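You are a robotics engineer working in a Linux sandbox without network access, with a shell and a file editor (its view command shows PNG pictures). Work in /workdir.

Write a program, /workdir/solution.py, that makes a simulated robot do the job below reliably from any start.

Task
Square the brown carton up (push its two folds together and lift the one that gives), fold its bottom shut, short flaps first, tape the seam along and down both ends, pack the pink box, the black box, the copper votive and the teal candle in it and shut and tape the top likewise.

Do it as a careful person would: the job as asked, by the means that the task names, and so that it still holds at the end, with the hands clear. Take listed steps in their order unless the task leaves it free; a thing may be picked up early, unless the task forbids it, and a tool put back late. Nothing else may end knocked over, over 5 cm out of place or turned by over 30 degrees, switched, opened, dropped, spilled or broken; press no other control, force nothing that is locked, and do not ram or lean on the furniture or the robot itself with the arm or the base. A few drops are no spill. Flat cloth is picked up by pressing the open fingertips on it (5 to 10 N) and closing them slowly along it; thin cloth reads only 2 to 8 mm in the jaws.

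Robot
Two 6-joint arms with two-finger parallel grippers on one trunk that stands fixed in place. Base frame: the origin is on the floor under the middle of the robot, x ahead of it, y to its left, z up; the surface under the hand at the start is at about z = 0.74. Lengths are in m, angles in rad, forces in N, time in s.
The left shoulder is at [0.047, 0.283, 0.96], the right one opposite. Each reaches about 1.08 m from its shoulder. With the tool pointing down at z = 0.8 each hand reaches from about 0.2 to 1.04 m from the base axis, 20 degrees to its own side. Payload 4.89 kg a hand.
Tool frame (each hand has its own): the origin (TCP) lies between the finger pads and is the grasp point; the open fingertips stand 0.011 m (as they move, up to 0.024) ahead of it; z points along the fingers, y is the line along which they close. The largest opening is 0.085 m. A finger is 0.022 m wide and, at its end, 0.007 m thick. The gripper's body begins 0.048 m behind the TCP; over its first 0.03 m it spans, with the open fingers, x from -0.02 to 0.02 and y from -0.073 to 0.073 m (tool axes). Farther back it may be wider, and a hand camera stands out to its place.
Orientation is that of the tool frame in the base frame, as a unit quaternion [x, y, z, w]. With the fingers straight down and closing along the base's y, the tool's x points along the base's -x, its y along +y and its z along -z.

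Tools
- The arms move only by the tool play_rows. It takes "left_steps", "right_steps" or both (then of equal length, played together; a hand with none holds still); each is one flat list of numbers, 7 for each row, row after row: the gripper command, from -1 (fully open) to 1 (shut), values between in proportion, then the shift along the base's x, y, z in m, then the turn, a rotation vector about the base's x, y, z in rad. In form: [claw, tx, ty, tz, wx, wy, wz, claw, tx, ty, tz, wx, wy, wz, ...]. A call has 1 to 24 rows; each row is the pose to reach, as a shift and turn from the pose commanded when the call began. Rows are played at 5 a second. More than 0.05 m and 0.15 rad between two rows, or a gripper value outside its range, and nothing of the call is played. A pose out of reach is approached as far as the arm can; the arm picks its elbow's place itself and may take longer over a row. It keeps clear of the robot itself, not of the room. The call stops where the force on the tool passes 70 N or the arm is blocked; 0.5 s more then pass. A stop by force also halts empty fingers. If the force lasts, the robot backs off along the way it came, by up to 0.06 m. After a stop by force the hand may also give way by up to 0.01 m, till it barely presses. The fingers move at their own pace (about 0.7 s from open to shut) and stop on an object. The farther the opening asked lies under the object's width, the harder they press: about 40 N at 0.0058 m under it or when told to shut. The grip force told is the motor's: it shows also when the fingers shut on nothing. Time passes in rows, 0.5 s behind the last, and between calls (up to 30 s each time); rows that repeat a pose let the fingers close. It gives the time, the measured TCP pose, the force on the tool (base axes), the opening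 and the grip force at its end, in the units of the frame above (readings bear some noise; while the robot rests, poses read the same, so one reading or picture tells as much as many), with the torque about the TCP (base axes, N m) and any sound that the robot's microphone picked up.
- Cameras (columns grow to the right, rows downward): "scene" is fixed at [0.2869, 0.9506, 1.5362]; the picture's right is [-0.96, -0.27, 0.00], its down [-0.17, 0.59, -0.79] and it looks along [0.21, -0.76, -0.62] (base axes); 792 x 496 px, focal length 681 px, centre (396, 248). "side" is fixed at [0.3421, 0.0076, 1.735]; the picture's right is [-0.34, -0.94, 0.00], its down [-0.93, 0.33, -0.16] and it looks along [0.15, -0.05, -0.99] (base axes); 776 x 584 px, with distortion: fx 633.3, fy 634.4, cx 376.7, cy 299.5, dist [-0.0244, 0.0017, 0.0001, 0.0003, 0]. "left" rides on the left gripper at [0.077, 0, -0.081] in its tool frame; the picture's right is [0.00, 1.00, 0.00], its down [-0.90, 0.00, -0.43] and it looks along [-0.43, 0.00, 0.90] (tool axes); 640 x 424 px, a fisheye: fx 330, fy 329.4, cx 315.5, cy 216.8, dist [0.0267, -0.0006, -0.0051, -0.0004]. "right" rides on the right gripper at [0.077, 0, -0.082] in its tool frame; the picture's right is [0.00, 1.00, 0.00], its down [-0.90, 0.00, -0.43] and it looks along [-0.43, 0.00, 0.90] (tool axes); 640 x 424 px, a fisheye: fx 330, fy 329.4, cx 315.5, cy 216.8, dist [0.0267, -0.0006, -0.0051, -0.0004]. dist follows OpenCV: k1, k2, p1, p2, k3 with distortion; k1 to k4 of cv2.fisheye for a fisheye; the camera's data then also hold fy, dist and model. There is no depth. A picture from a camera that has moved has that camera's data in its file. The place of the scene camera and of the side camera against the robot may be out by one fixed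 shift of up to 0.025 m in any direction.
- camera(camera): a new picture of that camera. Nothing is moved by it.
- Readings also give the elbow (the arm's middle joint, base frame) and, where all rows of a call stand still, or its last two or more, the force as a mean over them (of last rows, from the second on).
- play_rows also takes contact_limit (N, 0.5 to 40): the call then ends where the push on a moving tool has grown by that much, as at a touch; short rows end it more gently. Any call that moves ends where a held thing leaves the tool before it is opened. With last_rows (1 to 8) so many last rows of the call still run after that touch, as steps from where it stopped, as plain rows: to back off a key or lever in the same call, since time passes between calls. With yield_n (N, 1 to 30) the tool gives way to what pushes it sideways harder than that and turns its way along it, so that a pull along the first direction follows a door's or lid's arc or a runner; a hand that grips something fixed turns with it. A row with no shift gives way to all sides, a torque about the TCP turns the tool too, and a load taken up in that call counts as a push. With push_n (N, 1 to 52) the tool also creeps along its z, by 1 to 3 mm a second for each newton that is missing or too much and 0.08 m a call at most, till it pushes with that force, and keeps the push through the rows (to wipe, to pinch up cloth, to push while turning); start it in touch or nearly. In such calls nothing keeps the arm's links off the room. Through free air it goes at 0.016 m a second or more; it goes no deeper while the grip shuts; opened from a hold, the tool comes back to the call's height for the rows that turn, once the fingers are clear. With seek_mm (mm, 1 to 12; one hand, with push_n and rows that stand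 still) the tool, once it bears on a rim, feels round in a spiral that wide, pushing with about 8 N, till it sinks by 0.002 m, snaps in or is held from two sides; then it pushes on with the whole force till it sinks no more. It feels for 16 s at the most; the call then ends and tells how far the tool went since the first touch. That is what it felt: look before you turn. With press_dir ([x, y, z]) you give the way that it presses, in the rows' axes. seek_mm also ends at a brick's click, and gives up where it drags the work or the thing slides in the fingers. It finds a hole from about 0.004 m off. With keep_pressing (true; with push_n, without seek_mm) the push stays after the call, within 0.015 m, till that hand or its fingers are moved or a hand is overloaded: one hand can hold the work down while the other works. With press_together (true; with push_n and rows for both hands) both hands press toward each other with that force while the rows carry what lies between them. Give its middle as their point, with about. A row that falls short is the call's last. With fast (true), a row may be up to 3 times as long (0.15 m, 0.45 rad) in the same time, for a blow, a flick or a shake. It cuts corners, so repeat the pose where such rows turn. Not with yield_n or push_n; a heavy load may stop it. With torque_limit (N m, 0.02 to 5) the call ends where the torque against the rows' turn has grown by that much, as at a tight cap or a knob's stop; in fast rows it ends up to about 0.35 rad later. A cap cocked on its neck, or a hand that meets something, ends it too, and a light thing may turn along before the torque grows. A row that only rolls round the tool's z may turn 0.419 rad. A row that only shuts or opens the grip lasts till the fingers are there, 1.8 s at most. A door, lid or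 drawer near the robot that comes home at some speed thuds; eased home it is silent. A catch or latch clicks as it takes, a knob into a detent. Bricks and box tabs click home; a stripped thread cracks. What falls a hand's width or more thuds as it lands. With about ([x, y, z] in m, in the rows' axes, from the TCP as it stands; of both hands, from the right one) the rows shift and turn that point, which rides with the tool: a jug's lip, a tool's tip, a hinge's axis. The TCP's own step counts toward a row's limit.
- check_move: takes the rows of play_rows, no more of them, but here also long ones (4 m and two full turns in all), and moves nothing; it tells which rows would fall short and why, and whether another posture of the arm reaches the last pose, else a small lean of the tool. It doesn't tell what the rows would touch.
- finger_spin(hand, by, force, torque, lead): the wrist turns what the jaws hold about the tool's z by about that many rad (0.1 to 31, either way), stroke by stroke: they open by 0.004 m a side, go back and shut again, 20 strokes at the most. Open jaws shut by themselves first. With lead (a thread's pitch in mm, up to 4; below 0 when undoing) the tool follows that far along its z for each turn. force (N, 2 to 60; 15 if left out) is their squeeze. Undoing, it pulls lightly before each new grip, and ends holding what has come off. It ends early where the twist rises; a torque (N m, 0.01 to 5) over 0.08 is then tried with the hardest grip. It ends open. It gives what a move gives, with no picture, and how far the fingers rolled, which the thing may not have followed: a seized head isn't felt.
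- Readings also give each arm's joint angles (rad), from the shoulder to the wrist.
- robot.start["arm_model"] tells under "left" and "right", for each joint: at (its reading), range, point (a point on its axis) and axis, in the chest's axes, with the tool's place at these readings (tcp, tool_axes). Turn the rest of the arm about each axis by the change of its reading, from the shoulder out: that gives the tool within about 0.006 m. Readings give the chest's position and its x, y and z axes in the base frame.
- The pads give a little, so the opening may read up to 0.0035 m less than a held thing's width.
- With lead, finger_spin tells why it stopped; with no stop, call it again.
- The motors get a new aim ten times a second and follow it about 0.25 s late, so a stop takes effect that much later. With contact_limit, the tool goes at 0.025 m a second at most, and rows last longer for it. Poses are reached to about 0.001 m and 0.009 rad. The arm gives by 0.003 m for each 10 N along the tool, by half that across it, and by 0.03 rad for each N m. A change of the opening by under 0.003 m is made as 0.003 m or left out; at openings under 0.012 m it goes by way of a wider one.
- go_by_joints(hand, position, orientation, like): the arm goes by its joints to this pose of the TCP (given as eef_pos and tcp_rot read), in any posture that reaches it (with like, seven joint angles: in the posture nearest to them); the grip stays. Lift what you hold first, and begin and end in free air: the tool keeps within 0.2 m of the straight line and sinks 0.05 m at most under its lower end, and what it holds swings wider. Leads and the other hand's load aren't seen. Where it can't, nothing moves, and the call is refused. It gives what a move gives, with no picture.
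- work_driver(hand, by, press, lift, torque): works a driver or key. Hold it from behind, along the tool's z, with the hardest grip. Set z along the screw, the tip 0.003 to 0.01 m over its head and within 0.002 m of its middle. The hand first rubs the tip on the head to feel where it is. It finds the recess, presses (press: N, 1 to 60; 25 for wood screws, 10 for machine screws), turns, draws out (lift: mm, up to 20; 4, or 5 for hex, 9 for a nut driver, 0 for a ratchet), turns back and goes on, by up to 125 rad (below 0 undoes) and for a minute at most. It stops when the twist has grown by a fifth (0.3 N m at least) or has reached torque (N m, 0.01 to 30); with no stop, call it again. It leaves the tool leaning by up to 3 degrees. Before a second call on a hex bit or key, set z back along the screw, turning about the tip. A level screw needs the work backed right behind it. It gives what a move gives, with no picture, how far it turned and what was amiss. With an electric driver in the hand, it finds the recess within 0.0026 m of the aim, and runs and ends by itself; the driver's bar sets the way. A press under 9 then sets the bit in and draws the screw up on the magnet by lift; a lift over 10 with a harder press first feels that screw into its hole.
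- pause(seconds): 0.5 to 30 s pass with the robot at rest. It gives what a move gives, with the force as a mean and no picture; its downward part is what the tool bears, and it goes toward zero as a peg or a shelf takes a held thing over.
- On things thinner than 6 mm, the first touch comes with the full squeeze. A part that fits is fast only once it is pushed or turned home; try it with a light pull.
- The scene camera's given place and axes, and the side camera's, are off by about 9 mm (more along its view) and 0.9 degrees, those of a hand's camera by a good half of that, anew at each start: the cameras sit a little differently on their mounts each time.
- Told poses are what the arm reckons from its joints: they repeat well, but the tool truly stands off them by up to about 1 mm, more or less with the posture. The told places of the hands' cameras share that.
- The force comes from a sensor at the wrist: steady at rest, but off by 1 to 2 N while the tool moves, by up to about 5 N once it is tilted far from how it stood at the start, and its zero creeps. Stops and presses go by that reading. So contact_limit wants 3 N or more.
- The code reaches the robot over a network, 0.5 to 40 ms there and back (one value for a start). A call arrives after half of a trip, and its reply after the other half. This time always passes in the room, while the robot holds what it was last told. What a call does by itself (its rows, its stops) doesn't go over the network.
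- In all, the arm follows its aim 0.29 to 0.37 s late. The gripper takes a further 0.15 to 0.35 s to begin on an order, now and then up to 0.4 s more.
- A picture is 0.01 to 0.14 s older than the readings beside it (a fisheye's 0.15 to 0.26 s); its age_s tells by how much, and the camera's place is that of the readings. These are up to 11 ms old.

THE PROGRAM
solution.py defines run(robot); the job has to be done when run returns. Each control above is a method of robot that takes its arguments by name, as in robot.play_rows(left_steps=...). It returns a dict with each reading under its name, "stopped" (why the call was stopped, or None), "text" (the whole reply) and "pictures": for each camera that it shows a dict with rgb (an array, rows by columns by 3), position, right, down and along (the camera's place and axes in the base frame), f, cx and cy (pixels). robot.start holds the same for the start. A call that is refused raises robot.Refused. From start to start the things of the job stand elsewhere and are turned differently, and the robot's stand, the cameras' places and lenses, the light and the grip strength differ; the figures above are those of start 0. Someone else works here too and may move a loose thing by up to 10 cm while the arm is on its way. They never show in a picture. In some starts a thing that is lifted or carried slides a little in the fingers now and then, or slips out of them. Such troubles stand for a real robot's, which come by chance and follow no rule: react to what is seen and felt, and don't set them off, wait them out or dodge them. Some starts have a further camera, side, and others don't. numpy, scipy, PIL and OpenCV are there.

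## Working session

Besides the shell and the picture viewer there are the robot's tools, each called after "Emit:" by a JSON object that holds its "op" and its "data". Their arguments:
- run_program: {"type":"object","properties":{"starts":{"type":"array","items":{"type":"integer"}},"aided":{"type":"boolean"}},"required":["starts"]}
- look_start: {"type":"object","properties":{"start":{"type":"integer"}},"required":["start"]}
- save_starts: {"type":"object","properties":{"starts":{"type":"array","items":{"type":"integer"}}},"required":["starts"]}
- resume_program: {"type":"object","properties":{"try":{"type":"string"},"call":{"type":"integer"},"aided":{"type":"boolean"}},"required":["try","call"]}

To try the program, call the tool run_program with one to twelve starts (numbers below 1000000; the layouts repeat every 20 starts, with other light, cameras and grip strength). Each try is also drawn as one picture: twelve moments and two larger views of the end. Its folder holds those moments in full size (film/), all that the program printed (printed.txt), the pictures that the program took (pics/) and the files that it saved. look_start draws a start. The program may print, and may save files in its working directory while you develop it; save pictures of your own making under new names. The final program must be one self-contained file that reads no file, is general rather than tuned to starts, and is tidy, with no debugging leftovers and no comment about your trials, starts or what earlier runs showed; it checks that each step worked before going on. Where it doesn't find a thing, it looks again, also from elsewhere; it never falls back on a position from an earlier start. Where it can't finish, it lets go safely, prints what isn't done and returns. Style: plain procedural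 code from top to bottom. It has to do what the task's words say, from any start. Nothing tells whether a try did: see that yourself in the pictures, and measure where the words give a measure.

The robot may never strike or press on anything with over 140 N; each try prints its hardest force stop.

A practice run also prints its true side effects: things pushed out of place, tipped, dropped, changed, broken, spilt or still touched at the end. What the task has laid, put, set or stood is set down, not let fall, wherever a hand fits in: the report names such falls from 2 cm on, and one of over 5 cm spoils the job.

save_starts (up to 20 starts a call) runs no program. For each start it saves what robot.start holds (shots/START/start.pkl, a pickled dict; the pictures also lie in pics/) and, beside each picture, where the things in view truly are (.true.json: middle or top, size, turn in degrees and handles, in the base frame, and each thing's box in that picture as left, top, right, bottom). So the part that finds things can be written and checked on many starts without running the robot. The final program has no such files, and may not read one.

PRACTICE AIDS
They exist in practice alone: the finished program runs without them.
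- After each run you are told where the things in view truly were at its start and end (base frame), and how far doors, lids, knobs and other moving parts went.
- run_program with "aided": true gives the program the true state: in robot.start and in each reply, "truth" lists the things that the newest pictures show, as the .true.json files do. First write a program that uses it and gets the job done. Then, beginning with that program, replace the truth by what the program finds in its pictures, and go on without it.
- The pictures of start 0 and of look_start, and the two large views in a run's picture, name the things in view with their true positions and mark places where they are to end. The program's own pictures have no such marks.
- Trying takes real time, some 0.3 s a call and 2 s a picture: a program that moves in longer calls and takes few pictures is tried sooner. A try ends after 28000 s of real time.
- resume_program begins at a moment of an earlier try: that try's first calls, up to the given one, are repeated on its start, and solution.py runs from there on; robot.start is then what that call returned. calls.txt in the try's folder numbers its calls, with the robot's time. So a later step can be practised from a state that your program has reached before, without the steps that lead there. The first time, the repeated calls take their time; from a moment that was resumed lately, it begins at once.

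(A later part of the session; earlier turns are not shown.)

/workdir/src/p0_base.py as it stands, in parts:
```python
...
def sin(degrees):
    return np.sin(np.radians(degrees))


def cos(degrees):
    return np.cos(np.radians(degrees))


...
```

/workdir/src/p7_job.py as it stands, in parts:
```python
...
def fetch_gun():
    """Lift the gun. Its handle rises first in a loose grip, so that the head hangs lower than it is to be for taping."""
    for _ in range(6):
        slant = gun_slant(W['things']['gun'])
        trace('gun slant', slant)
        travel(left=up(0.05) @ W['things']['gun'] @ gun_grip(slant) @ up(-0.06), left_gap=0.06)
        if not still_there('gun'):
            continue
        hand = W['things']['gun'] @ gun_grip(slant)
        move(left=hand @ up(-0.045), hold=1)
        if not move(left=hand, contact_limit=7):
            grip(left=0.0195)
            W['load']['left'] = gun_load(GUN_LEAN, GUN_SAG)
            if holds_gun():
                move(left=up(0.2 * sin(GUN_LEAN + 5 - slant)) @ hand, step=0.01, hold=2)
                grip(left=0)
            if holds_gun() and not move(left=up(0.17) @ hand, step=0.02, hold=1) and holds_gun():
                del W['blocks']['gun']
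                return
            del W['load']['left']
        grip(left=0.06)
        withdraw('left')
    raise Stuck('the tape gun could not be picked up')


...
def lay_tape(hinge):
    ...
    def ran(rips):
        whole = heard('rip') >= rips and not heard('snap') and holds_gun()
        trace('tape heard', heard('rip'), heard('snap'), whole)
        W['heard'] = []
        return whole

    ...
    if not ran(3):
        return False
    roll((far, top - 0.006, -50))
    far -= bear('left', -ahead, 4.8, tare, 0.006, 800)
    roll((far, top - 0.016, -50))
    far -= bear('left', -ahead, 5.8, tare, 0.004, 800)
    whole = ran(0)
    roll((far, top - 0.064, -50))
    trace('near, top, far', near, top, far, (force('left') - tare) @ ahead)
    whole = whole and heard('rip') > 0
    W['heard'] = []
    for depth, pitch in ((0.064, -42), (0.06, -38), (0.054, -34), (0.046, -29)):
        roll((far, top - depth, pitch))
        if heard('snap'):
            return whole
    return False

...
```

Emit:
{"op": "run_program", "data": {"starts": [110,102,103,105,107,108,111,112], "aided": true}}

```text
start 110: the program ran to its end; ended at 1091 s after 498 calls; force stops 0; side effects: none; picture: runs/049_start110/film.png
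truly, at the start (base frame, m): brown carton middle [0.456, 0.314, 0.742], turned -94.0 degrees; pink box middle [0.517, -0.006, 0.763], turned 13.0 degrees; brown carton inside top [0.412, 0.317, 0.823], turned -94.0 degrees; black box middle [0.648, -0.021, 0.757], turned 14.0 degrees; copper votive middle [0.474, -0.113, 0.771], turned 135.0 degrees; teal candle middle [0.39, -0.036, 0.773], turned 108.0 degrees; red tape gun middle [0.437, 0.551, 0.769], turned 13.0 degrees; brown carton left wall middle [0.458, 0.339, 0.748], turned to 2.0 degrees (shut 90.0, open 0.0); brown carton left top flap middle [0.545, 0.332, 0.748], turned to 0.0 degrees (shut 90.0, open 0.0); brown carton front top flap middle [0.547, 0.307, 0.742], turned to 0.0 degrees (shut 90.0, open 0.0); brown carton left bottom flap middle [0.371, 0.345, 0.748], turned to 0.0 degrees (shut 90.0, open 0.0); brown carton front bottom flap middle [0.365, 0.32, 0.742], turned to 0.0 degrees (shut 90.0, open 0.0); carton leaflet middle [0.758, 0.256, 0.873], turned -83.0 degrees; brown carton back wall middle [0.445, 0.154, 0.751], turned to 178.0 degrees (shut 90.0, open 0.0); brown carton back top flap middle [0.536, 0.148, 0.751], turned to 0.0 degrees (shut 90.0, open 0.0); brown carton back bottom flap middle [0.354, 0.161, 0.751], turned to 0.0 degrees (shut 90.0, open 0.0)
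truly, at the end (base frame, m): brown carton middle [0.392, 0.088, 0.792], turned 8.0 degrees; pink box middle [0.439, 0.04, 0.77], turned 98.0 degrees; brown carton inside top [0.404, 0.007, 0.748], turned 8.0 degrees; black box middle [0.376, -0.027, 0.764], turned 98.0 degrees; copper votive middle [0.452, -0.034, 0.778], turned -7.0 degrees; teal candle middle [0.363, 0.05, 0.78], turned -78.0 degrees; brown carton right top flap middle [0.473, 0.016, 0.839], turned to 89.9 degrees (shut 90.0, open 0.0); brown carton right wall middle [0.513, 0.023, 0.792], turned to 87.8 degrees (shut 90.0, open 0.0); brown carton back top flap middle [0.416, -0.032, 0.843], turned to 90.2 degrees (shut 90.0, open 0.0); brown carton front top flap middle [0.398, 0.048, 0.843], turned to 90.2 degrees (shut 90.0, open 0.0); brown carton back wall middle [0.421, -0.073, 0.792], turned to 92.2 degrees (shut 90.0, open 0.0); brown carton back bottom flap middle [0.416, -0.032, 0.742], turned to 90.0 degrees (shut 90.0, open 0.0); brown carton front bottom flap middle [0.398, 0.048, 0.742], turned to 90.0 degrees (shut 90.0, open 0.0); brown carton left top flap middle [0.341, 0.0, 0.839], turned to 89.9 degrees (shut 90.0, open 0.0); brown carton left bottom flap middle [0.341, 0.0, 0.745], turned to 89.7 degrees (shut 90.0, open 0.0); brown carton left wall middle [0.301, -0.007, 0.792], turned to 87.8 degrees (shut 90.0, open 0.0)
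truly, parts that move: brown carton left wall turns from 90 (shut) to 0 (open) degrees: 2 at the start, 2 to 134.7 on the way, 87.8 at the end; brown carton left top flap turns from 90 (shut) to 0 (open) degrees: 0 at the start, -48.1 to 90 on the way, 89.9 at the end; brown carton front top flap turns from 90 (shut) to 0 (open) degrees: 0 at the start, -40.4 to 90.3 on the way, 90.2 at the end; brown carton left bottom flap turns from 90 (shut) to 0 (open) degrees: 0 at the start, -0.2 to 91.6 on the way, 89.7 at the end; brown carton front bottom flap turns from 90 (shut) to 0 (open) degrees: 0 at the start, 0 to 90.3 on the way, 90 at the end; brown carton back wall turns from 90 (shut) to 0 (open) degrees: 178 at the start, 45.3 to 178 on the way, 92.2 at the end; brown carton back top flap turns from 90 (shut) to 0 (open) degrees: 0 at the start, -48.9 to 90.3 on the way, 90.2 at the end; brown carton back bottom flap turns from 90 (shut) to 0 (open) degrees: 0 at the start, 0 to 90.3 on the way, 90 at the end
done 9 t=1090

start 102: the program ran to its end; ended at 908 s after 411 calls; force stops 0; side effects: none; picture: runs/049_start102/film.png
truly, at the start (base frame, m): brown carton middle [0.486, 0.236, 0.742], turned -76.0 degrees; pink box middle [0.396, -0.12, 0.763], turned -102.0 degrees; brown carton inside top [0.443, 0.225, 0.823], turned -76.0 degrees; black box middle [0.608, -0.044, 0.757], turned 19.0 degrees; copper votive middle [0.309, -0.079, 0.771], turned 149.0 degrees; teal candle middle [0.306, -0.25, 0.773], turned 167.0 degrees; brown carton left top flap middle [0.565, 0.281, 0.748], turned to 0.0 degrees (shut 90.0, open 0.0); brown carton left wall middle [0.48, 0.26, 0.748], turned to 2.0 degrees (shut 90.0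, open 0.0); red tape gun middle [0.473, 0.454, 0.769], turned 3.0 degrees; video lamp switch middle [0.7, -0.452, 1.033], slid to 0.008 (shut 0.0, open 0.008); brown carton front top flap middle [0.575, 0.258, 0.742], turned to 0.0 degrees (shut 90.0, open 0.0); brown carton left bottom flap middle [0.395, 0.239, 0.748], turned to 0.0 degrees (shut 90.0, open 0.0); brown carton back wall middle [0.525, 0.081, 0.751], turned to 178.0 degrees (shut 90.0, open 0.0); brown carton back bottom flap middle [0.436, 0.058, 0.751], turned to 0.0 degrees (shut 90.0, open 0.0); brown carton front bottom flap middle [0.397, 0.214, 0.742], turned to 0.0 degrees (shut 90.0, open 0.0); carton leaflet middle [0.82, 0.023, 0.873], turned -88.0 degrees
truly, at the end (base frame, m): brown carton middle [0.478, 0.146, 0.792], turned 17.0 degrees; pink box middle [0.531, 0.107, 0.77], turned -74.0 degrees; brown carton inside top [0.501, 0.068, 0.748], turned 17.0 degrees; black box middle [0.48, 0.029, 0.764], turned -73.0 degrees; copper votive middle [0.555, 0.034, 0.778], turned 55.0 degrees; teal candle middle [0.456, 0.104, 0.78], turned -45.0 degrees; brown carton right top flap middle [0.568, 0.086, 0.839], turned to 89.9 degrees (shut 90.0, open 0.0); brown carton right wall middle [0.607, 0.099, 0.792], turned to 87.6 degrees (shut 90.0, open 0.0); brown carton back top flap middle [0.519, 0.03, 0.843], turned to 90.1 degrees (shut 90.0, open 0.0); brown carton front top flap middle [0.489, 0.107, 0.843], turned to 90.2 degrees (shut 90.0, open 0.0); brown carton back wall middle [0.531, -0.009, 0.792], turned to 92.4 degrees (shut 90.0, open 0.0); carton leaflet middle [0.82, 0.023, 0.873], turned -88.0 degrees; brown carton back bottom flap middle [0.519, 0.03, 0.742], turned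 to 90.0 degrees (shut 90.0, open 0.0); brown carton front bottom flap middle [0.489, 0.107, 0.742], turned to 90.0 degrees (shut 90.0, open 0.0); brown carton left top flap middle [0.44, 0.051, 0.839], turned to 89.9 degrees (shut 90.0, open 0.0); brown carton left bottom flap middle [0.44, 0.051, 0.745], turned to 89.7 degrees (shut 90.0, open 0.0)
truly, parts that move: brown carton left top flap turns from 90 (shut) to 0 (open) degrees: 0 at the start, -47 to 90.1 on the way, 89.9 at the end; brown carton left wall turns from 90 (shut) to 0 (open) degrees: 2 at the start, 2 to 135 on the way, 87.6 at the end; video lamp switch slides from 0 (shut) to 8 (open) mm: 8 at the start, 8 to 8 on the way, 8 at the end; brown carton front top flap turns from 90 (shut) to 0 (open) degrees: 0 at the start, -41.6 to 90.3 on the way, 90.2 at the end; brown carton left bottom flap turns from 90 (shut) to 0 (open) degrees: 0 at the start, -0.7 to 91 on the way, 89.7 at the end; brown carton back wall turns from 90 (shut) to 0 (open) degrees: 178 at the start, 45 to 178 on the way, 92.4 at the end; brown carton back bottom flap turns from 90 (shut) to 0 (open) degrees: 0 at the start, 0 to 90.3 on the way, 90 at the end; brown carton front bottom flap turns from 90 (shut) to 0 (open) degrees: 0 at the start, 0 to 90.3 on the way, 90 at the end
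done 9 t=908

start 103: the program ran to its end; ended at 848 s after 365 calls; force stops 0; side effects: none; picture: runs/049_start103/film.png
truly, at the start (base frame, m): brown carton middle [0.78, 0.169, 0.742], turned -106.0 degrees; pink box middle [0.733, -0.266, 0.763], turned -21.0 degrees; brown carton inside top [0.737, 0.182, 0.823], turned -106.0 degrees; black box middle [0.557, -0.133, 0.757], turned 46.0 degrees; copper votive middle [0.558, 0.082, 0.771], turned 176.0 degrees; teal candle middle [0.467, 0.052, 0.773], turned 100.0 degrees; brown carton right bottom flap middle [0.644, 0.016, 0.745], turned to -0.0 degrees (shut 90.0, open 0.0); brown carton back bottom flap middle [0.647, 0.042, 0.751], turned to 0.0 degrees (shut 90.0, open 0.0); brown carton back wall middle [0.735, 0.016, 0.751], turned to 178.0 degrees (shut 90.0, open 0.0); brown carton back top flap middle [0.822, -0.01, 0.751], turned to 0.0 degrees (shut 90.0, open 0.0); brown carton left bottom flap middle [0.703, 0.218, 0.748], turned to 0.0 degrees (shut 90.0, open 0.0); brown carton front bottom flap middle [0.692, 0.195, 0.742], turned to 0.0 degrees (shut 90.0, open 0.0); carton leaflet middle [0.974, -0.113, 0.873], turned -129.0 degrees; brown carton left wall middle [0.787, 0.193, 0.748], turned to 2.0 degrees (shut 90.0, open 0.0)
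truly, at the end (base frame, m): brown carton middle [0.515, 0.058, 0.792], turned 16.0 degrees; pink box middle [0.57, 0.021, 0.77], turned -74.0 degrees; brown carton inside top [0.538, -0.02, 0.748], turned 16.0 degrees; black box middle [0.518, -0.057, 0.764], turned -74.0 degrees; copper votive middle [0.594, -0.055, 0.778], turned 77.0 degrees; teal candle middle [0.495, 0.018, 0.78], turned 146.0 degrees; brown carton right top flap middle [0.605, -0.003, 0.839], turned to 89.9 degrees (shut 90.0, open 0.0); brown carton right wall middle [0.644, 0.01, 0.792], turned to 87.6 degrees (shut 90.0, open 0.0); brown carton back top flap middle [0.555, -0.058, 0.843], turned to 90.2 degrees (shut 90.0, open 0.0); brown carton front top flap middle [0.527, 0.019, 0.843], turned to 90.2 degrees (shut 90.0, open 0.0); brown carton back wall middle [0.567, -0.097, 0.792], turned to 92.4 degrees (shut 90.0, open 0.0); brown carton back bottom flap middle [0.555, -0.058, 0.742], turned to 90.0 degrees (shut 90.0, open 0.0); brown carton front bottom flap middle [0.527, 0.019, 0.742], turned to 90.0 degrees (shut 90.0, open 0.0); brown carton left top flap middle [0.477, -0.036, 0.839], turned to 89.9 degrees (shut 90.0, open 0.0); brown carton left bottom flap middle [0.477, -0.036, 0.745], turned to 89.7 degrees (shut 90.0, open 0.0); brown carton left wall middle [0.438, -0.049, 0.792], turned to 87.6 degrees (shut 90.0, open 0.0)
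truly, parts that move: brown carton right bottom flap turns from 90 (shut) to 0 (open) degrees: -0 at the start, -1.4 to 92.1 on the way, 89.7 at the end; brown carton back bottom flap turns from 90 (shut) to 0 (open) degrees: 0 at the start, 0 to 90.3 on the way, 90 at the end; brown carton back wall turns from 90 (shut) to 0 (open) degrees: 178 at the start, 45 to 178 on the way, 92.4 at the end; brown carton back top flap turns from 90 (shut) to 0 (open) degrees: 0 at the start, -46.5 to 90.3 on the way, 90.2 at the end; brown carton left bottom flap turns from 90 (shut) to 0 (open) degrees: 0 at the start, 0 to 91.7 on the way, 89.7 at the end; brown carton front bottom flap turns from 90 (shut) to 0 (open) degrees: 0 at the start, 0 to 90.3 on the way, 90 at the end; brown carton left wall turns from 90 (shut) to 0 (open) degrees: 2 at the start, 2 to 135 on the way, 87.6 at the end; video lamp switch slides from 0 (shut) to 8 (open) mm: 8 at the start, 8 to 8 on the way, 8 at the end
done 9 t=848

start 105: the program ran to its end; ended at 82 s after 42 calls; force stops 0; side effects: none; picture: runs/049_start105/film.png
truly, at the start (base frame, m): brown carton middle [0.495, 0.26, 0.742], turned -90.0 degrees; pink box middle [0.611, -0.085, 0.763], turned -166.0 degrees; brown carton inside top [0.45, 0.26, 0.823], turned -90.0 degrees; black box middle [0.465, -0.051, 0.757], turned 179.0 degrees; copper votive middle [0.5, -0.142, 0.771], turned -64.0 degrees; teal candle middle [0.411, -0.194, 0.773], turned -132.0 degrees; red tape gun middle [0.499, 0.474, 0.769], turned 10.0 degrees; brown carton left top flap middle [0.582, 0.285, 0.748], turned to 0.0 degrees (shut 90.0, open 0.0); brown carton front top flap middle [0.586, 0.26, 0.742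], turned to 0.0 degrees (shut 90.0, open 0.0); brown carton left wall middle [0.495, 0.285, 0.748], turned to 2.0 degrees (shut 90.0, open 0.0); brown carton back top flap middle [0.586, 0.1, 0.751], turned to 0.0 degrees (shut 90.0, open 0.0); brown carton left bottom flap middle [0.408, 0.285, 0.748], turned to 0.0 degrees (shut 90.0, open 0.0); brown carton back wall middle [0.495, 0.1, 0.751], turned to 178.0 degrees (shut 90.0, open 0.0); carton leaflet middle [0.834, 0.18, 0.873], turned -90.0 degrees; brown carton front bottom flap middle [0.404, 0.26, 0.742], turned to 0.0 degrees (shut 90.0, open 0.0); brown carton back bottom flap middle [0.404, 0.1, 0.751], turned to 0.0 degrees (shut 90.0, open 0.0)
truly, at the end (base frame, m): brown carton middle [0.495, 0.26, 0.742], turned -90.0 degrees; pink box middle [0.611, -0.085, 0.763], turned -166.0 degrees; brown carton inside top [0.45, 0.26, 0.823], turned -90.0 degrees; black box middle [0.465, -0.051, 0.757], turned 179.0 degrees; copper votive middle [0.5, -0.142, 0.771], turned -64.0 degrees; teal candle middle [0.411, -0.194, 0.773], turned -132.0 degrees; video lamp switch middle [0.75, -0.402, 1.033], slid to 0.008 (shut 0.0, open 0.008)
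truly, parts that move: brown carton left top flap turns from 90 (shut) to 0 (open) degrees: 0 at the start, 0 to 0 on the way, 0 at the end; brown carton front top flap turns from 90 (shut) to 0 (open) degrees: 0 at the start, 0 to 0 on the way, 0 at the end; brown carton left wall turns from 90 (shut) to 0 (open) degrees: 2 at the start, 2 to 2 on the way, 2 at the end; brown carton back top flap turns from 90 (shut) to 0 (open) degrees: 0 at the start, 0 to 0 on the way, 0 at the end; brown carton left bottom flap turns from 90 (shut) to 0 (open) degrees: 0 at the start, 0 to 0 on the way, 0 at the end; brown carton back wall turns from 90 (shut) to 0 (open) degrees: 178 at the start, 178 to 178 on the way, 178 at the end; brown carton front bottom flap turns from 90 (shut) to 0 (open) degrees: 0 at the start, 0 to 0 on the way, 0 at the end; brown carton back bottom flap turns from 90 (shut) to 0 (open) degrees: 0 at the start, 0 to 0 on the way, 0 at the end
FAILED 0 find the things Stuck('not found: leaflet') t=61

start 107: the program ran to its end; ended at 943 s after 426 calls; force stops 0; side effects: none; picture: runs/049_start107/film.png
truly, at the start (base frame, m): brown carton middle [0.518, 0.171, 0.742], turned -82.0 degrees; pink box middle [0.69, -0.16, 0.763], turned 61.0 degrees; brown carton inside top [0.474, 0.165, 0.823], turned -82.0 degrees; black box middle [0.519, -0.198, 0.757], turned 173.0 degrees; copper votive middle [0.383, -0.11, 0.771], turned -23.0 degrees; teal candle middle [0.543, -0.12, 0.773], turned 170.0 degrees; video lamp switch middle [0.75, -0.452, 1.033], slid to 0.008 (shut 0.0, open 0.008); brown carton right top flap middle [0.631, 0.0, 0.745], turned to -0.0 degrees (shut 90.0, open 0.0); brown carton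 right wall middle [0.544, -0.012, 0.745], turned to 2.0 degrees (shut 90.0, open 0.0); brown carton back top flap middle [0.631, 0.026, 0.751], turned to 0.0 degrees (shut 90.0, open 0.0); brown carton left wall middle [0.514, 0.196, 0.748], turned to 2.0 degrees (shut 90.0, open 0.0); brown carton back wall middle [0.54, 0.013, 0.751], turned to 178.0 degrees (shut 90.0, open 0.0); brown carton left bottom flap middle [0.428, 0.184, 0.748], turned to 0.0 degrees (shut 90.0, open 0.0); brown carton left top flap middle [0.601, 0.208, 0.748], turned to 0.0 degrees (shut 90.0, open 0.0); brown carton front bottom flap middle [0.428, 0.158, 0.742], turned to 0.0 degrees (shut 90.0, open 0.0); brown carton right bottom flap middle [0.457, -0.024, 0.745], turned to -0.0 degrees (shut 90.0, open 0.0)
truly, at the end (base frame, m): brown carton middle [0.476, 0.135, 0.792], turned 16.0 degrees; pink box middle [0.53, 0.094, 0.77], turned 106.0 degrees; brown carton inside top [0.499, 0.057, 0.748], turned 16.0 degrees; black box middle [0.477, 0.018, 0.764], turned 106.0 degrees; copper votive middle [0.553, 0.021, 0.778], turned -126.0 degrees; teal candle middle [0.454, 0.09, 0.78], turned 110.0 degrees; brown carton back top flap middle [0.516, 0.019, 0.843], turned to 89.9 degrees (shut 90.0, open 0.0); brown carton left top flap middle [0.438, 0.041, 0.839], turned to 89.7 degrees (shut 90.0, open 0.0); brown carton back wall middle [0.527, -0.02, 0.792], turned to 92.4 degrees (shut 90.0, open 0.0); brown carton right top flap middle [0.566, 0.074, 0.839], turned to 89.7 degrees (shut 90.0, open 0.0); brown carton front top flap middle [0.487, 0.096, 0.843], turned to 89.7 degrees (shut 90.0, open 0.0); brown carton left wall middle [0.399, 0.028, 0.792], turned to 87.6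 degrees (shut 90.0, open 0.0); brown carton back bottom flap middle [0.516, 0.019, 0.742], turned to 90.0 degrees (shut 90.0, open 0.0); brown carton right wall middle [0.605, 0.086, 0.792], turned to 87.6 degrees (shut 90.0, open 0.0); brown carton left bottom flap middle [0.438, 0.041, 0.745], turned to 89.7 degrees (shut 90.0, open 0.0); brown carton front bottom flap middle [0.487, 0.096, 0.742], turned to 90.0 degrees (shut 90.0, open 0.0)
truly, parts that move: video lamp switch slides from 0 (shut) to 8 (open) mm: 8 at the start, 8 to 8 on the way, 8 at the end; brown carton right top flap turns from 90 (shut) to 0 (open) degrees: -0 at the start, -46.5 to 90 on the way, 89.7 at the end; brown carton right wall turns from 90 (shut) to 0 (open) degrees: 2 at the start, 2 to 90.7 on the way, 87.6 at the end; brown carton back top flap turns from 90 (shut) to 0 (open) degrees: 0 at the start, -44.1 to 90.3 on the way, 89.9 at the end; brown carton left wall turns from 90 (shut) to 0 (open) degrees: 2 at the start, 2 to 135 on the way, 87.6 at the end; brown carton back wall turns from 90 (shut) to 0 (open) degrees: 178 at the start, 45 to 178 on the way, 92.4 at the end; brown carton left bottom flap turns from 90 (shut) to 0 (open) degrees: 0 at the start, -0.2 to 93.5 on the way, 89.7 at the end; brown carton left top flap turns from 90 (shut) to 0 (open) degrees: 0 at the start, -45.3 to 91.1 on the way, 89.7 at the end
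FAILED 9 tape its top Stuck('the tape does not hold') t=935

start 108: the program ran to its end; ended at 424 s after 192 calls; force stops 0; side effects: none; picture: runs/049_start108/film.png
truly, at the start (base frame, m): brown carton middle [0.445, 0.21, 0.742], turned -90.0 degrees; pink box middle [0.531, -0.113, 0.763], turned 18.0 degrees; brown carton inside top [0.4, 0.21, 0.823], turned -90.0 degrees; black box middle [0.521, -0.215, 0.757], turned -92.0 degrees; copper votive middle [0.287, -0.189, 0.771], turned 3.0 degrees; teal candle middle [0.637, -0.169, 0.773], turned -4.0 degrees; video lamp switch middle [0.7, -0.452, 1.033], slid to 0.008 (shut 0.0, open 0.008); red tape gun middle [0.449, 0.424, 0.769], turned 10.0 degrees; brown carton left top flap middle [0.532, 0.235, 0.748], turned to 0.0 degrees (shut 90.0, open 0.0); carton leaflet middle [0.784, 0.13, 0.873], turned -90.0 degrees; brown carton front top flap middle [0.536, 0.21, 0.742], turned to 0.0 degrees (shut 90.0, open 0.0); brown carton left wall middle [0.445, 0.235, 0.748], turned to 2.0 degrees (shut 90.0, open 0.0); brown carton right top flap middle [0.532, 0.025, 0.745], turned to -0.0 degrees (shut 90.0, open 0.0); brown carton back top flap middle [0.536, 0.05, 0.751], turned to 0.0 degrees (shut 90.0, open 0.0); video lamp middle [0.641, -0.55, 0.513], turned 90.0 degrees; brown carton right wall middle [0.445, 0.025, 0.745], turned to 2.0 degrees (shut 90.0, open 0.0)
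truly, at the end (base frame, m): brown carton middle [0.436, 0.117, 0.871], turned -158.0 degrees; pink box middle [0.435, -0.169, 0.763], turned 90.0 degrees; brown carton inside top [0.466, 0.041, 0.916], turned -158.0 degrees; black box middle [0.521, -0.215, 0.757], turned -92.0 degrees; copper votive middle [0.287, -0.189, 0.771], turned 3.0 degrees; teal candle middle [0.637, -0.169, 0.773], turned -4.0 degrees; brown carton left bottom flap middle [0.524, 0.066, 0.918], turned to 89.7 degrees (shut 90.0, open 0.0); brown carton front bottom flap middle [0.451, 0.079, 0.922], turned to 90.0 degrees (shut 90.0, open 0.0); brown carton back bottom flap middle [0.476, 0.001, 0.922], turned to 90.0 degrees (shut 90.0, open 0.0); brown carton left wall middle [0.563, 0.08, 0.871], turned to 87.6 degrees (shut 90.0, open 0.0); brown carton right bottom flap middle [0.403, 0.014, 0.918], turned to 89.7 degrees (shut 90.0, open 0.0); brown carton back wall middle [0.491, -0.037, 0.871], turned to 92.4 degrees (shut 90.0, open 0.0); brown carton right wall middle [0.364, 0.0, 0.871], turned to 87.6 degrees (shut 90.0, open 0.0); brown carton left top flap middle [0.563, 0.08, 0.784], turned to -0.0 degrees (shut 90.0, open 0.0); brown carton front top flap middle [0.436, 0.116, 0.78], turned to 1.5 degrees (shut 90.0, open 0.0); brown carton back top flap middle [0.491, -0.037, 0.78], turned to 0.2 degrees (shut 90.0, open 0.0)
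truly, parts that move: video lamp switch slides from 0 (shut) to 8 (open) mm: 8 at the start, 8 to 8 on the way, 8 at the end; brown carton left top flap turns from 90 (shut) to 0 (open) degrees: 0 at the start, 0 to 0 on the way, -0 at the end; brown carton front top flap turns from 90 (shut) to 0 (open) degrees: 0 at the start, 0 to 2.7 on the way, 1.5 at the end; brown carton left wall turns from 90 (shut) to 0 (open) degrees: 2 at the start, 2 to 135 on the way, 87.6 at the end; brown carton right top flap turns from 90 (shut) to 0 (open) degrees: -0 at the start, -0 to -0 on the way, 0 at the end; brown carton back top flap turns from 90 (shut) to 0 (open) degrees: 0 at the start, -0.8 to 0.4 on the way, 0.2 at the end; brown carton right wall turns from 90 (shut) to 0 (open) degrees: 2 at the start, 2 to 90.1 on the way, 87.6 at the end; brown carton back wall turns from 90 (shut) to 0 (open) degrees: 178 at the start, 45 to 178 on the way, 92.4 at the end
FAILED 4 tape its bottom Stuck('the tape does not hold') t=416

start 111: the program ran to its end; ended at 870 s after 379 calls; force stops 0; side effects: none; picture: runs/049_start111/film.png
truly, at the start (base frame, m): brown carton middle [0.36, 0.323, 0.742], turned -80.0 degrees; pink box middle [0.538, 0.002, 0.763], turned -83.0 degrees; brown carton inside top [0.316, 0.315, 0.823], turned -80.0 degrees; black box middle [0.457, -0.081, 0.757], turned -113.0 degrees; copper votive middle [0.708, -0.117, 0.771], turned 37.0 degrees; teal candle middle [0.337, -0.116, 0.773], turned -37.0 degrees; red tape gun middle [0.46, 0.55, 0.769], turned 12.0 degrees; brown carton left top flap middle [0.442, 0.362, 0.748], turned to 0.0 degrees (shut 90.0, open 0.0); brown carton front top flap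 middle [0.45, 0.338, 0.742], turned to 0.0 degrees (shut 90.0, open 0.0); brown carton left wall middle [0.356, 0.347, 0.748], turned to 2.0 degrees (shut 90.0, open 0.0); brown carton back top flap middle [0.477, 0.181, 0.751], turned to 0.0 degrees (shut 90.0, open 0.0); brown carton left bottom flap middle [0.269, 0.332, 0.748], turned to 0.0 degrees (shut 90.0, open 0.0); carton leaflet middle [0.79, 0.198, 0.873], turned -81.0 degrees; brown carton right wall middle [0.392, 0.14, 0.745], turned to 2.0 degrees (shut 90.0, open 0.0); brown carton front bottom flap middle [0.27, 0.307, 0.742], turned to 0.0 degrees (shut 90.0, open 0.0); brown carton back wall middle [0.387, 0.165, 0.751], turned to 178.0 degrees (shut 90.0, open 0.0)
truly, at the end (base frame, m): brown carton middle [0.438, 0.062, 0.792], turned 0.0 degrees; pink box middle [0.477, 0.01, 0.77], turned 90.0 degrees; brown carton inside top [0.439, -0.019, 0.748], turned 0.0 degrees; black box middle [0.405, -0.053, 0.764], turned -90.0 degrees; copper votive middle [0.479, -0.069, 0.778], turned -67.0 degrees; teal candle middle [0.403, 0.029, 0.78], turned 34.0 degrees; brown carton right top flap middle [0.508, -0.021, 0.839], turned to 89.9 degrees (shut 90.0, open 0.0); brown carton right wall middle [0.549, -0.019, 0.792], turned to 87.6 degrees (shut 90.0, open 0.0); brown carton back top flap middle [0.445, -0.061, 0.843], turned to 90.2 degrees (shut 90.0, open 0.0); brown carton front top flap middle [0.438, 0.022, 0.843], turned to 90.2 degrees (shut 90.0, open 0.0); brown carton back wall middle [0.445, -0.101, 0.792], turned to 92.4 degrees (shut 90.0, open 0.0); brown carton back bottom flap middle [0.445, -0.061, 0.742], turned to 90.0 degrees (shut 90.0, open 0.0); brown carton front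 bottom flap middle [0.438, 0.022, 0.742], turned to 90.0 degrees (shut 90.0, open 0.0); brown carton left top flap middle [0.376, -0.018, 0.839], turned to 89.9 degrees (shut 90.0, open 0.0); brown carton left bottom flap middle [0.376, -0.018, 0.745], turned to 89.7 degrees (shut 90.0, open 0.0); brown carton left wall middle [0.335, -0.02, 0.792], turned to 87.6 degrees (shut 90.0, open 0.0)
truly, parts that move: brown carton left top flap turns from 90 (shut) to 0 (open) degrees: 0 at the start, -46.8 to 90.4 on the way, 89.9 at the end; brown carton front top flap turns from 90 (shut) to 0 (open) degrees: 0 at the start, -44.4 to 90.3 on the way, 90.2 at the end; brown carton left wall turns from 90 (shut) to 0 (open) degrees: 2 at the start, 2 to 135 on the way, 87.6 at the end; brown carton back top flap turns from 90 (shut) to 0 (open) degrees: 0 at the start, -46.1 to 90.3 on the way, 90.2 at the end; brown carton left bottom flap turns from 90 (shut) to 0 (open) degrees: 0 at the start, -0.1 to 92.6 on the way, 89.7 at the end; brown carton right wall turns from 90 (shut) to 0 (open) degrees: 2 at the start, 2 to 90 on the way, 87.6 at the end; brown carton front bottom flap turns from 90 (shut) to 0 (open) degrees: 0 at the start, 0 to 90.3 on the way, 90 at the end; brown carton back wall turns from 90 (shut) to 0 (open) degrees: 178 at the start, 45 to 178 on the way, 92.4 at the end
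done 9 t=870

start 112: the program ran to its end; ended at 637 s after 303 calls; force stops 0; side effects: none; picture: runs/049_start112/film.png
truly, at the start (base frame, m): brown carton middle [0.471, 0.255, 0.742], turned -66.0 degrees; pink box middle [0.632, -0.01, 0.763], turned 23.0 degrees; brown carton inside top [0.431, 0.237, 0.823], turned -66.0 degrees; black box middle [0.755, 0.015, 0.757], turned 38.0 degrees; copper votive middle [0.46, -0.088, 0.771], turned 180.0 degrees; teal candle middle [0.609, -0.108, 0.773], turned -73.0 degrees; brown carton left top flap middle [0.541, 0.313, 0.748], turned to 0.0 degrees (shut 90.0, open 0.0); red tape gun middle [0.61, 0.554, 0.769], turned 8.0 degrees; brown carton front top flap middle [0.555, 0.291, 0.742], turned to 0.0 degrees (shut 90.0, open 0.0); brown carton left wall middle [0.461, 0.278, 0.748], turned to 2.0 degrees (shut 90.0, open 0.0); video lamp middle [0.741, -0.45, 0.513], turned 90.0 degrees; brown carton right wall middle [0.546, 0.085, 0.745], turned to 2.0 degrees (shut 90.0, open 0.0); brown carton right top flap middle [0.626, 0.121, 0.745], turned to -0.0 degrees (shut 90.0, open 0.0); brown carton right bottom flap middle [0.466, 0.05, 0.745], turned to -0.0 degrees (shut 90.0, open 0.0); brown carton back wall middle [0.536, 0.108, 0.751], turned to 178.0 degrees (shut 90.0, open 0.0); brown carton back top flap middle [0.62, 0.145, 0.751], turned to 0.0 degrees (shut 90.0, open 0.0)
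truly, at the end (base frame, m): brown carton middle [0.486, 0.101, 0.871], turned -166.0 degrees; pink box middle [0.719, -0.094, 0.763], turned 150.0 degrees; brown carton inside top [0.505, 0.021, 0.916], turned -166.0 degrees; black box middle [0.755, 0.015, 0.757], turned 38.0 degrees; copper votive middle [0.735, 0.113, 0.771], turned 93.0 degrees; teal candle middle [0.842, -0.082, 0.773], turned -147.0 degrees; brown carton back bottom flap middle [0.509, -0.02, 0.922], turned to 89.9 degrees (shut 90.0, open 0.0); brown carton right bottom flap middle [0.438, 0.003, 0.918], turned to 89.7 degrees (shut 90.0, open 0.0); brown carton back wall middle [0.518, -0.06, 0.871], turned to 92.3 degrees (shut 90.0, open 0.0); brown carton front bottom flap middle [0.495, 0.061, 0.922], turned to 89.6 degrees (shut 90.0, open 0.0); brown carton left bottom flap middle [0.566, 0.037, 0.918], turned to 89.7 degrees (shut 90.0, open 0.0); brown carton right wall middle [0.398, -0.005, 0.871], turned to 87.7 degrees (shut 90.0, open 0.0); brown carton left wall middle [0.606, 0.045, 0.871], turned to 87.7 degrees (shut 90.0, open 0.0); brown carton back top flap middle [0.518, -0.059, 0.78], turned to 0.6 degrees (shut 90.0, open 0.0); brown carton right top flap middle [0.398, -0.005, 0.784], turned to -0.0 degrees (shut 90.0, open 0.0); brown carton left top flap middle [0.606, 0.045, 0.784], turned to -0.0 degrees (shut 90.0, open 0.0)
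truly, parts that move: brown carton left top flap turns from 90 (shut) to 0 (open) degrees: 0 at the start, 0 to 0 on the way, -0 at the end; brown carton front top flap turns from 90 (shut) to 0 (open) degrees: 0 at the start, -0.1 to 3.4 on the way, 3.2 at the end; brown carton left wall turns from 90 (shut) to 0 (open) degrees: 2 at the start, 2 to 135 on the way, 87.7 at the end; brown carton right wall turns from 90 (shut) to 0 (open) degrees: 2 at the start, 2 to 90 on the way, 87.7 at the end; brown carton right top flap turns from 90 (shut) to 0 (open) degrees: -0 at the start, -0 to -0 on the way, -0 at the end; brown carton right bottom flap turns from 90 (shut) to 0 (open) degrees: -0 at the start, -1.8 to 92.8 on the way, 89.7 at the end; brown carton back wall turns from 90 (shut) to 0 (open) degrees: 178 at the start, 45 to 178 on the way, 92.3 at the end; brown carton back top flap turns from 90 (shut) to 0 (open) degrees: 0 at the start, 0 to 3 on the way, 0.6 at the end
FAILED 4 tape its bottom Stuck('the tape does not hold') t=629
```

```bash
cd /workdir && for s in 110 102 103 107 108 111 112; do echo == $s; grep "=====.*tape\|tape heard\|near, top\|shut \[\|sprung \[\|held thing\|gun slant" runs/049_start$s/log.txt | awk '{$1="";printf "%s |",$0} /near, top/ {print ""}' | sed 's/tape heard/h/g;s/near, top, far//g;s/gun slant/G/g;s/\. l\[[^|]*stopped in/STOP/g;s/: the held thing left the tool; the commanded pose is now the measured one/ HELD/g;s/  */ /g' | cut -c1-420; echo; done; grep "leaflet" runs/049_start105/log.txt
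```

```text
== 110
 STOP row 8 (right hand) HELD | bottom shut [ 0.405 -0.003 12.656 1.903 90. 90. 90. 90. ] 0.409 0.693 | ===== 4 tape its bottom | G 10 | h 1 0 True | h 3 0 True | h 6 0 True | h 2 0 True | -0.113 0.005 0.103 4.078 |
 bottom shut [ 0.405 -0.003 12.326 2.328 90. 90. 90. 90. ] 0.538 0.655 | G 10 | h 2 0 True | h 8 0 True | h 2 0 True | -0.111 0.008 0.108 3.917 |
 bottom shut [ 0.405 -0.004 12.75 2.41 90. 90. 90. 90. ] 0.527 0.679 | G 10 | h 1 0 True | h 9 0 True | h 1 0 True | -0.112 0.006 0.107 3.483 |
 bottom shut [ 0.404 -0.007 11.941 2.57 90. 90. 90.001 89.954] 0.466 0.7 | bottom sprung [ 0.404 -0.007 11.938 2.637 55.496 73.077 80.036 45.039] 0.37 0.683 | bottom shut [ 0.466 -0.03 36.455 -12.883 90. 89.989 90. 90. ] 0.319 0.309 | top shut [ 0.408 0.007 7.798 -3.358 90. 90. 90. 90. ] 0.573 0.844 | ===== 9 tape its top | G 10 | h 2 0 True | h 2 0 True | h 6 0 True | h 2 0 True | -0.114 0.009 0.108 3.238 |
 top shut [ 0.407 0.007 8.378 -1.389 90. 90. 90. 90. ] 0.604 0.76 | top sprung [ 0.406 0.007 8.199 -1.094 45.212 79.199 84.746 77.245] 0.393 0.689 |

== 102
 STOP row 3 (left hand) HELD | STOP row 7 (right hand) HELD | bottom shut [ 0.503 0.057 19.776 2.24 90. 89.985 90. 90. ] 0.505 0.84 | ===== 4 tape its bottom | G 15 | . l[420, 342, 1000] F[-0.2, -0.4, 0.1] o0 r[564, 79, 946] F[-1.3, -2.8, 7.1] o61g2 heard: thud | stopped in row 8 (left hand) HELD | G 0 | bottom shut [ 0.502 0.057 19.798 2.185 90. 90. 90. 89.964] 0.676 0.77 | G 15 | h 2 0 True | h 2 0 True | h 6 0 Tru
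 bottom shut [ 0.501 0.054 20.351 3.397 90. 90. 90.001 89.905] 0.608 0.783 | bottom sprung [ 0.501 0.054 20.243 3.715 35.673 56.211 80.898 47.105] 0.511 0.724 | bottom shut [ 0.512 0.068 17.231 3.557 90. 89.933 90. 90. ] 0.319 0.506 | top shut [ 0.506 0.069 16.759 -2.217 90. 89.977 90. 89.928] 0.707 0.787 | ===== 9 tape its top | G 15 | h 3 1 False | top shut [ 0.506 0.069 16.738 -2.219 90. 90. 90. 89.985] 0.716 0.68
 top shut [ 0.504 0.069 17.324 -1.703 90. 90. 90. 89.855] 0.707 0.83 | top sprung [ 0.503 0.069 17.041 -1.303 83.074 71.259 45.013 78.415] 0.489 0.747 |

== 103
 STOP row 9 (right hand) HELD | bottom shut [ 0.544 -0.022 20.673 3.035 90. 90. 90. 90. ] 0.403 0.693 | ===== 4 tape its bottom | G 25 | h 2 0 True | h 2 0 True | h 7 0 True | h 1 0 True | -0.113 0.008 0.108 3.721 |
 bottom shut [ 0.544 -0.027 21.341 3.93 90. 90. 89.998 89.967] 0.349 0.56 | bottom sprung [ 0.53 -0.031 17.859 12.965 45.247 66.554 45. 48.702] 0.28 0.46 | bottom shut [ 0.593 -0.044 22.718 -14.963 90. 89.963 90. 90. ] 0.225 0.169 | STOP row 6 (right hand) HELD | top shut [ 0.543 -0.018 16.473 -2.228 90. 90. 90. 90. ] 0.463 0.703 | ===== 9 tape its top | G 25 | h 1 0 True | h 3 0 True | h 6 0 True | h 1 0 True | -0.1
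 top shut [ 0.541 -0.019 16.613 -0.367 90. 90. 90. 89.982] 0.482 0.586 | top sprung [ 0.541 -0.02 16.613 -0.269 83.754 74.085 44.488 76.861] 0.329 0.544 |

== 107
 STOP row 3 (left hand) HELD | STOP row 7 (right hand) HELD | bottom shut [ 0.507 0.053 22.643 2.867 90. 90. 90. 90. ] 0.447 0.796 | ===== 4 tape its bottom | G 25 | h 2 0 True | h 2 0 True | h 6 0 True | h 1 0 True | -0.111 0.013 0.111 4.469 |
 bottom shut [ 0.507 0.051 23.317 3.263 90. 90. 90.001 85.321] 0.597 0.784 | bottom sprung [ 0.507 0.051 23.281 3.381 45. 64.516 80.694 45.04 ] 0.456 0.738 | bottom shut [ 0.51 0.067 16.949 4.263 90. 89.909 90. 90. ] 0.338 0.498 | top shut [ 0.503 0.056 15.927 -2.721 90. 90. 90. 90. ] 0.734 0.911 | ===== 9 tape its top | G 25 | h 2 0 True | h 2 0 True | h 6 0 True | h 0 0 True | -0.114 0.013 0.123 0.192 |
 top shut [ 0.502 0.057 16.451 -1.454 90. 89.98 90. 90. ] 0.738 0.771 | G 25 | h 2 0 True | h 8 0 True | h 0 0 True | -0.115 0.011 0.122 0.0 |
 top shut [ 0.503 0.057 16.44 -1.436 90. 90. 90. 89.979] 0.759 0.774 | G 25 | h 2 0 True | top shut [ 0.503 0.057 16.338 -1.655 90. 89.97 90. 90. ] 0.752 0.78 |

== 108
 STOP row 3 (left hand) HELD | STOP row 5 (right hand) HELD | bottom shut [ 0.463 0.037 21.618 2.769 90. 89.977 90. 90. ] 0.449 0.758 | ===== 4 tape its bottom | G 10 | h 2 0 True | bottom shut [ 0.463 0.038 21.561 2.821 90. 90. 90. 90. ] 0.577 0.69 | G 10 | G 10 | h 1 1 False | bottom shut [ 0.464 0.038 21.892 2.781 90. 90. 90. 90. ] 0.558 0.681 | G 10 | h 2 0 True | bottom shut [ 0.465 0.038 21.885 2.717 90. 90. 90

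== 111
 STOP row 3 (left hand) HELD | STOP row 7 (right hand) HELD | bottom shut [ 0.444 -0.025 4.571 2.191 90. 90. 90. 90. ] 0.395 0.691 | ===== 4 tape its bottom | G 15 | h 2 0 True | h 2 0 True | h 6 0 True | h 2 0 True | -0.114 0.009 0.11 4.976 |
 bottom shut [ 0.44 -0.027 4.524 3.09 90. 90. 90.002 90. ] 0.475 0.637 | bottom sprung [ 0.44 -0.027 4.48 3.035 46.324 80.776 79.413 44.762] 0.398 0.615 | bottom shut [ 0.454 0.002 14.5 14.374 90. 90.087 90. 90. ] 0.247 0.369 | top shut [ 0.443 -0.018 -0.574 -3.117 90. 90. 90. 90. ] 0.628 0.898 | ===== 9 tape its top | G 15 | h 2 0 True | h 2 0 True | h 7 0 True | h 1 0 True | -0.115 0.009 0.11 3.999 |
 top shut [ 0.441 -0.021 0.368 -1.591 90. 90. 90. 90. ] 0.486 0.712 | top sprung [ 0.441 -0.02 0.341 -1.581 53.135 82.002 82.028 77.681] 0.351 0.673 |

== 112
 STOP row 2 (left hand) HELD | STOP row 6 (right hand) HELD | bottom shut [ 0.502 0.014 12.807 1.544 90. 90. 90. 90. ] 0.411 0.722 | ===== 4 tape its bottom | G 25 | h 1 0 True | h 2 0 True | h 6 0 True | h 0 0 True | -0.112 0.01 0.107 3.178 |
 bottom shut [ 0.5 0.016 12.647 2.753 90. 90. 90. 90. ] 0.527 0.715 | G 25 | h 2 0 True | h 8 0 True | h 1 0 True | -0.107 0.01 0.109 2.756 |
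 bottom shut [ 0.5 0.017 12.974 2.576 90. 90. 90. 90. ] 0.471 0.742 | G 25 | h 2 0 True | h 8 0 True | h 0 0 True | -0.103 0.01 0.113 3.297 |
 bottom shut [ 0.502 0.018 13.48 2.51 90. 90. 90. 90. ] 0.467 0.728 |

  15.8 leaflet [0.853 0.196 6.951] 0.166 0.248
  37.0 leaflet [0.851 0.196 6.201] 0.166 0.271
  61.0 leaflet [0.851 0.195 6.598] 0.168 0.257
<run_path>.Stuck: not found: leaflet
```

```bash
cd /workdir && cat > tl <<'E'
#!/usr/bin/env python3
"""tl RUN T0 T1: taping log in the carton frame (roller position)"""
import sys,re,glob,pickle,numpy as np
d=glob.glob('/workdir/runs/'+sys.argv[1]+'*')[0]; t0,t1=map(float,sys.argv[2:4]); F=None; out=[]
for l in open(d+'/log.txt'):
    m=re.match(r' *([\d.]+) (bottom|top) shut \[ *([-\d.]+) +([-\d.]+) +([-\d.]+)',l)
    if m: F=np.array(m.groups()[2:],float); H=922 if m.group(2)=='bottom' else 845
    try: t=float(l.split()[0])
    except: continue
    if not t0<=t<=t1 or '  pic' in l: continue
    m=re.match(r' *[\d.]+ +\. l\[(.*?)\] F\[(.*?)\] o(\S+) r\[(.*?)\] F\[(.*?)\] o(\S+) (.*)',l)
    if not m: print(' '.join(l.split())[:110]); continue
    c,s=np.cos(np.radians(F[2])),np.sin(np.radians(F[2])); R=np.array([[c,s,0],[-s,c,0],[0,0,1]])
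    v=lambda x:np.array(x.split(','),float)
    p=R@(v(m.group(1))-(F[0]*1000,F[1]*1000,H)); f=R@v(m.group(2)); g=R@v(m.group(5))
    print('%.0f %d,%d,%d F%.1f,%.0f,%.1f o%s R%.0f,%.0f %s'%(t,*p.round(),*f,m.group(3),g[0],g[2],m.group(7).replace('heard: ','')[:50]))
E
chmod +x tl; grep -n "===== 9\|gun slant" runs/049_start107/log.txt | tail -4;  ./tl 049_start107 700 830 | awk 'NR>12' | head -75
```

```text
315: 597.9 ===== 9 tape its top
316: 597.9 gun slant 25
388: 724.1 gun slant 25
470: 862.9 gun slant 25
729.0 gun [ 0.523 0.444 18.453] 0.858 0.867
730 59,345,-36 F-0.7,1,-2.0 o61 R-1,16 
733 77,346,-76 F-1.0,1,-2.3 o61 R1,15 
736 78,346,-76 F-0.9,0,-2.4 o22g12 R1,15 
738 78,346,-59 F-1.1,1,-5.9 o22g12 R0,15 
739 78,346,-58 F-0.7,1,-5.5 o22g41 R0,16 
742 78,347,95 F-0.7,1,-7.2 o22g42 R1,15 
743 77,346,95 F-0.7,0,-7.1 o22g42 R-1,20 
744 78,347,95 F-0.8,1,-7.1 o22g42 R-1,17 
746 78,347,95 F-0.8,0,-6.9 o22g42 R-2,20 
747 78,347,95 F-0.7,1,-7.2 o22g42 R-1,17 
748 78,347,95 F-0.6,0,-7.0 o22g42 R-1,17 
749 78,347,95 F-0.7,1,-7.0 o22g42 R-2,20 
750 78,347,95 F-0.7,1,-7.0 o22g42 R-1,20 
755 -5,184,166 F1.0,-2,-3.6 o22g42 R-2,20 
759 -4,113,165 F0.8,-1,-3.5 o22g41 R-1,20 
760 -5,137,225 F1.2,-2,-3.6 o22g41 R-1,20 
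765 -227,-1,188 F1.3,-2,-3.7 o22g41 R-1,20 
767 -216,0,119 F1.1,-2,-4.0 o22g41 R-1,20 
769 -200,0,130 F-2.6,-2,-4.3 o22g41 R-1,20 
770 -198,0,133 F-3.4,-2,-4.2 o22g41 R-1,19 rip
771 -196,0,133 F-4.1,-2,-4.5 o22g41 R-1,19 
772 -197,0,139 F-3.9,-2,-4.7 o22g41 R-1,19 
776 -178,0,200 F0.7,-2,-3.9 o22g41 R-1,20 rip
779 -134,0,208 F0.6,-2,1.9 o22g41 R-1,19 rip
778.9 tape heard 2 0 True
780 -133,1,207 F0.1,-3,3.7 o22g41 R-0,19 
782 -92,0,209 F-0.1,-2,3.6 o22g41 R-0,20 rip
784 -54,0,209 F-0.3,-2,5.4 o22g41 R-0,19 rip
786 -55,1,209 F0.4,-2,0.6 o22g41 R-1,20 
787 -54,0,209 F0.1,-2,3.8 o22g41 R-1,20 
790 5,1,209 F-0.1,-2,3.5 o22g42 R-1,19 rip, rip
793 97,0,206 F-0.4,-3,4.2 o22g41 R-0,19 rip, rip
796 160,0,190 F0.5,-3,1.4 o22g41 R-1,20 rip
797 161,1,189 F1.7,-3,4.4 o22g41 R-1,20 
798 160,0,189 F1.5,-3,4.8 o22g41 R-0,20 
800 160,1,189 F0.8,-3,2.5 o22g41 R-1,20 
801 160,1,189 F0.8,-3,2.4 o22g41 R-1,20 
802 161,1,189 F1.7,-2,5.2 o22g41 R-1,20 
803 160,1,189 F0.7,-3,2.7 o22g41 R-1,20 
806 218,-1,162 F1.1,-3,1.9 o22g42 R2,19 
807 219,0,161 F1.7,-3,4.3 o22g41 R3,19 rip
809 219,0,161 F1.7,-3,4.7 o22g41 R3,19 
810 218,0,161 F0.6,-3,1.8 o22g41 R2,19 
811 218,0,161 F1.9,-3,4.7 o22g41 R3,19 
812 218,0,161 F0.9,-3,1.9 o22g41 R2,19 
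814 218,0,161 F1.7,-3,4.5 o22g41 R3,19 
815 218,0,161 F1.3,-3,3.6 o22g41 R3,19 
817 240,0,161 F3.2,-3,2.7 o22g41 R2,19 
818 243,0,159 F0.9,-3,-0.9 o22g42 R2,19 
819 246,-1,160 F0.9,-3,-0.9 o22g41 R2,19 
820 248,0,160 F0.8,-3,-0.9 o22g41 R2,19 
822 251,0,160 F0.9,-3,-0.7 o22g41 R2,20 
823 254,0,160 F0.8,-3,-0.9 o22g41 R2,19 
824 258,0,160 F0.8,-3,-0.9 o22g42 R2,19 
826 261,0,160 F1.1,-3,-0.9 o22g41 R2,20 
825.6 tape heard 8 0 True
827 260,-1,154 F1.0,-3,-0.4 o22g41 R2,19 
828 254,-1,154 F1.4,-3,-1.2 o22g42 R2,19 
830 254,0,145 F1.2,-3,-0.7 o22g41 R2,19 
```

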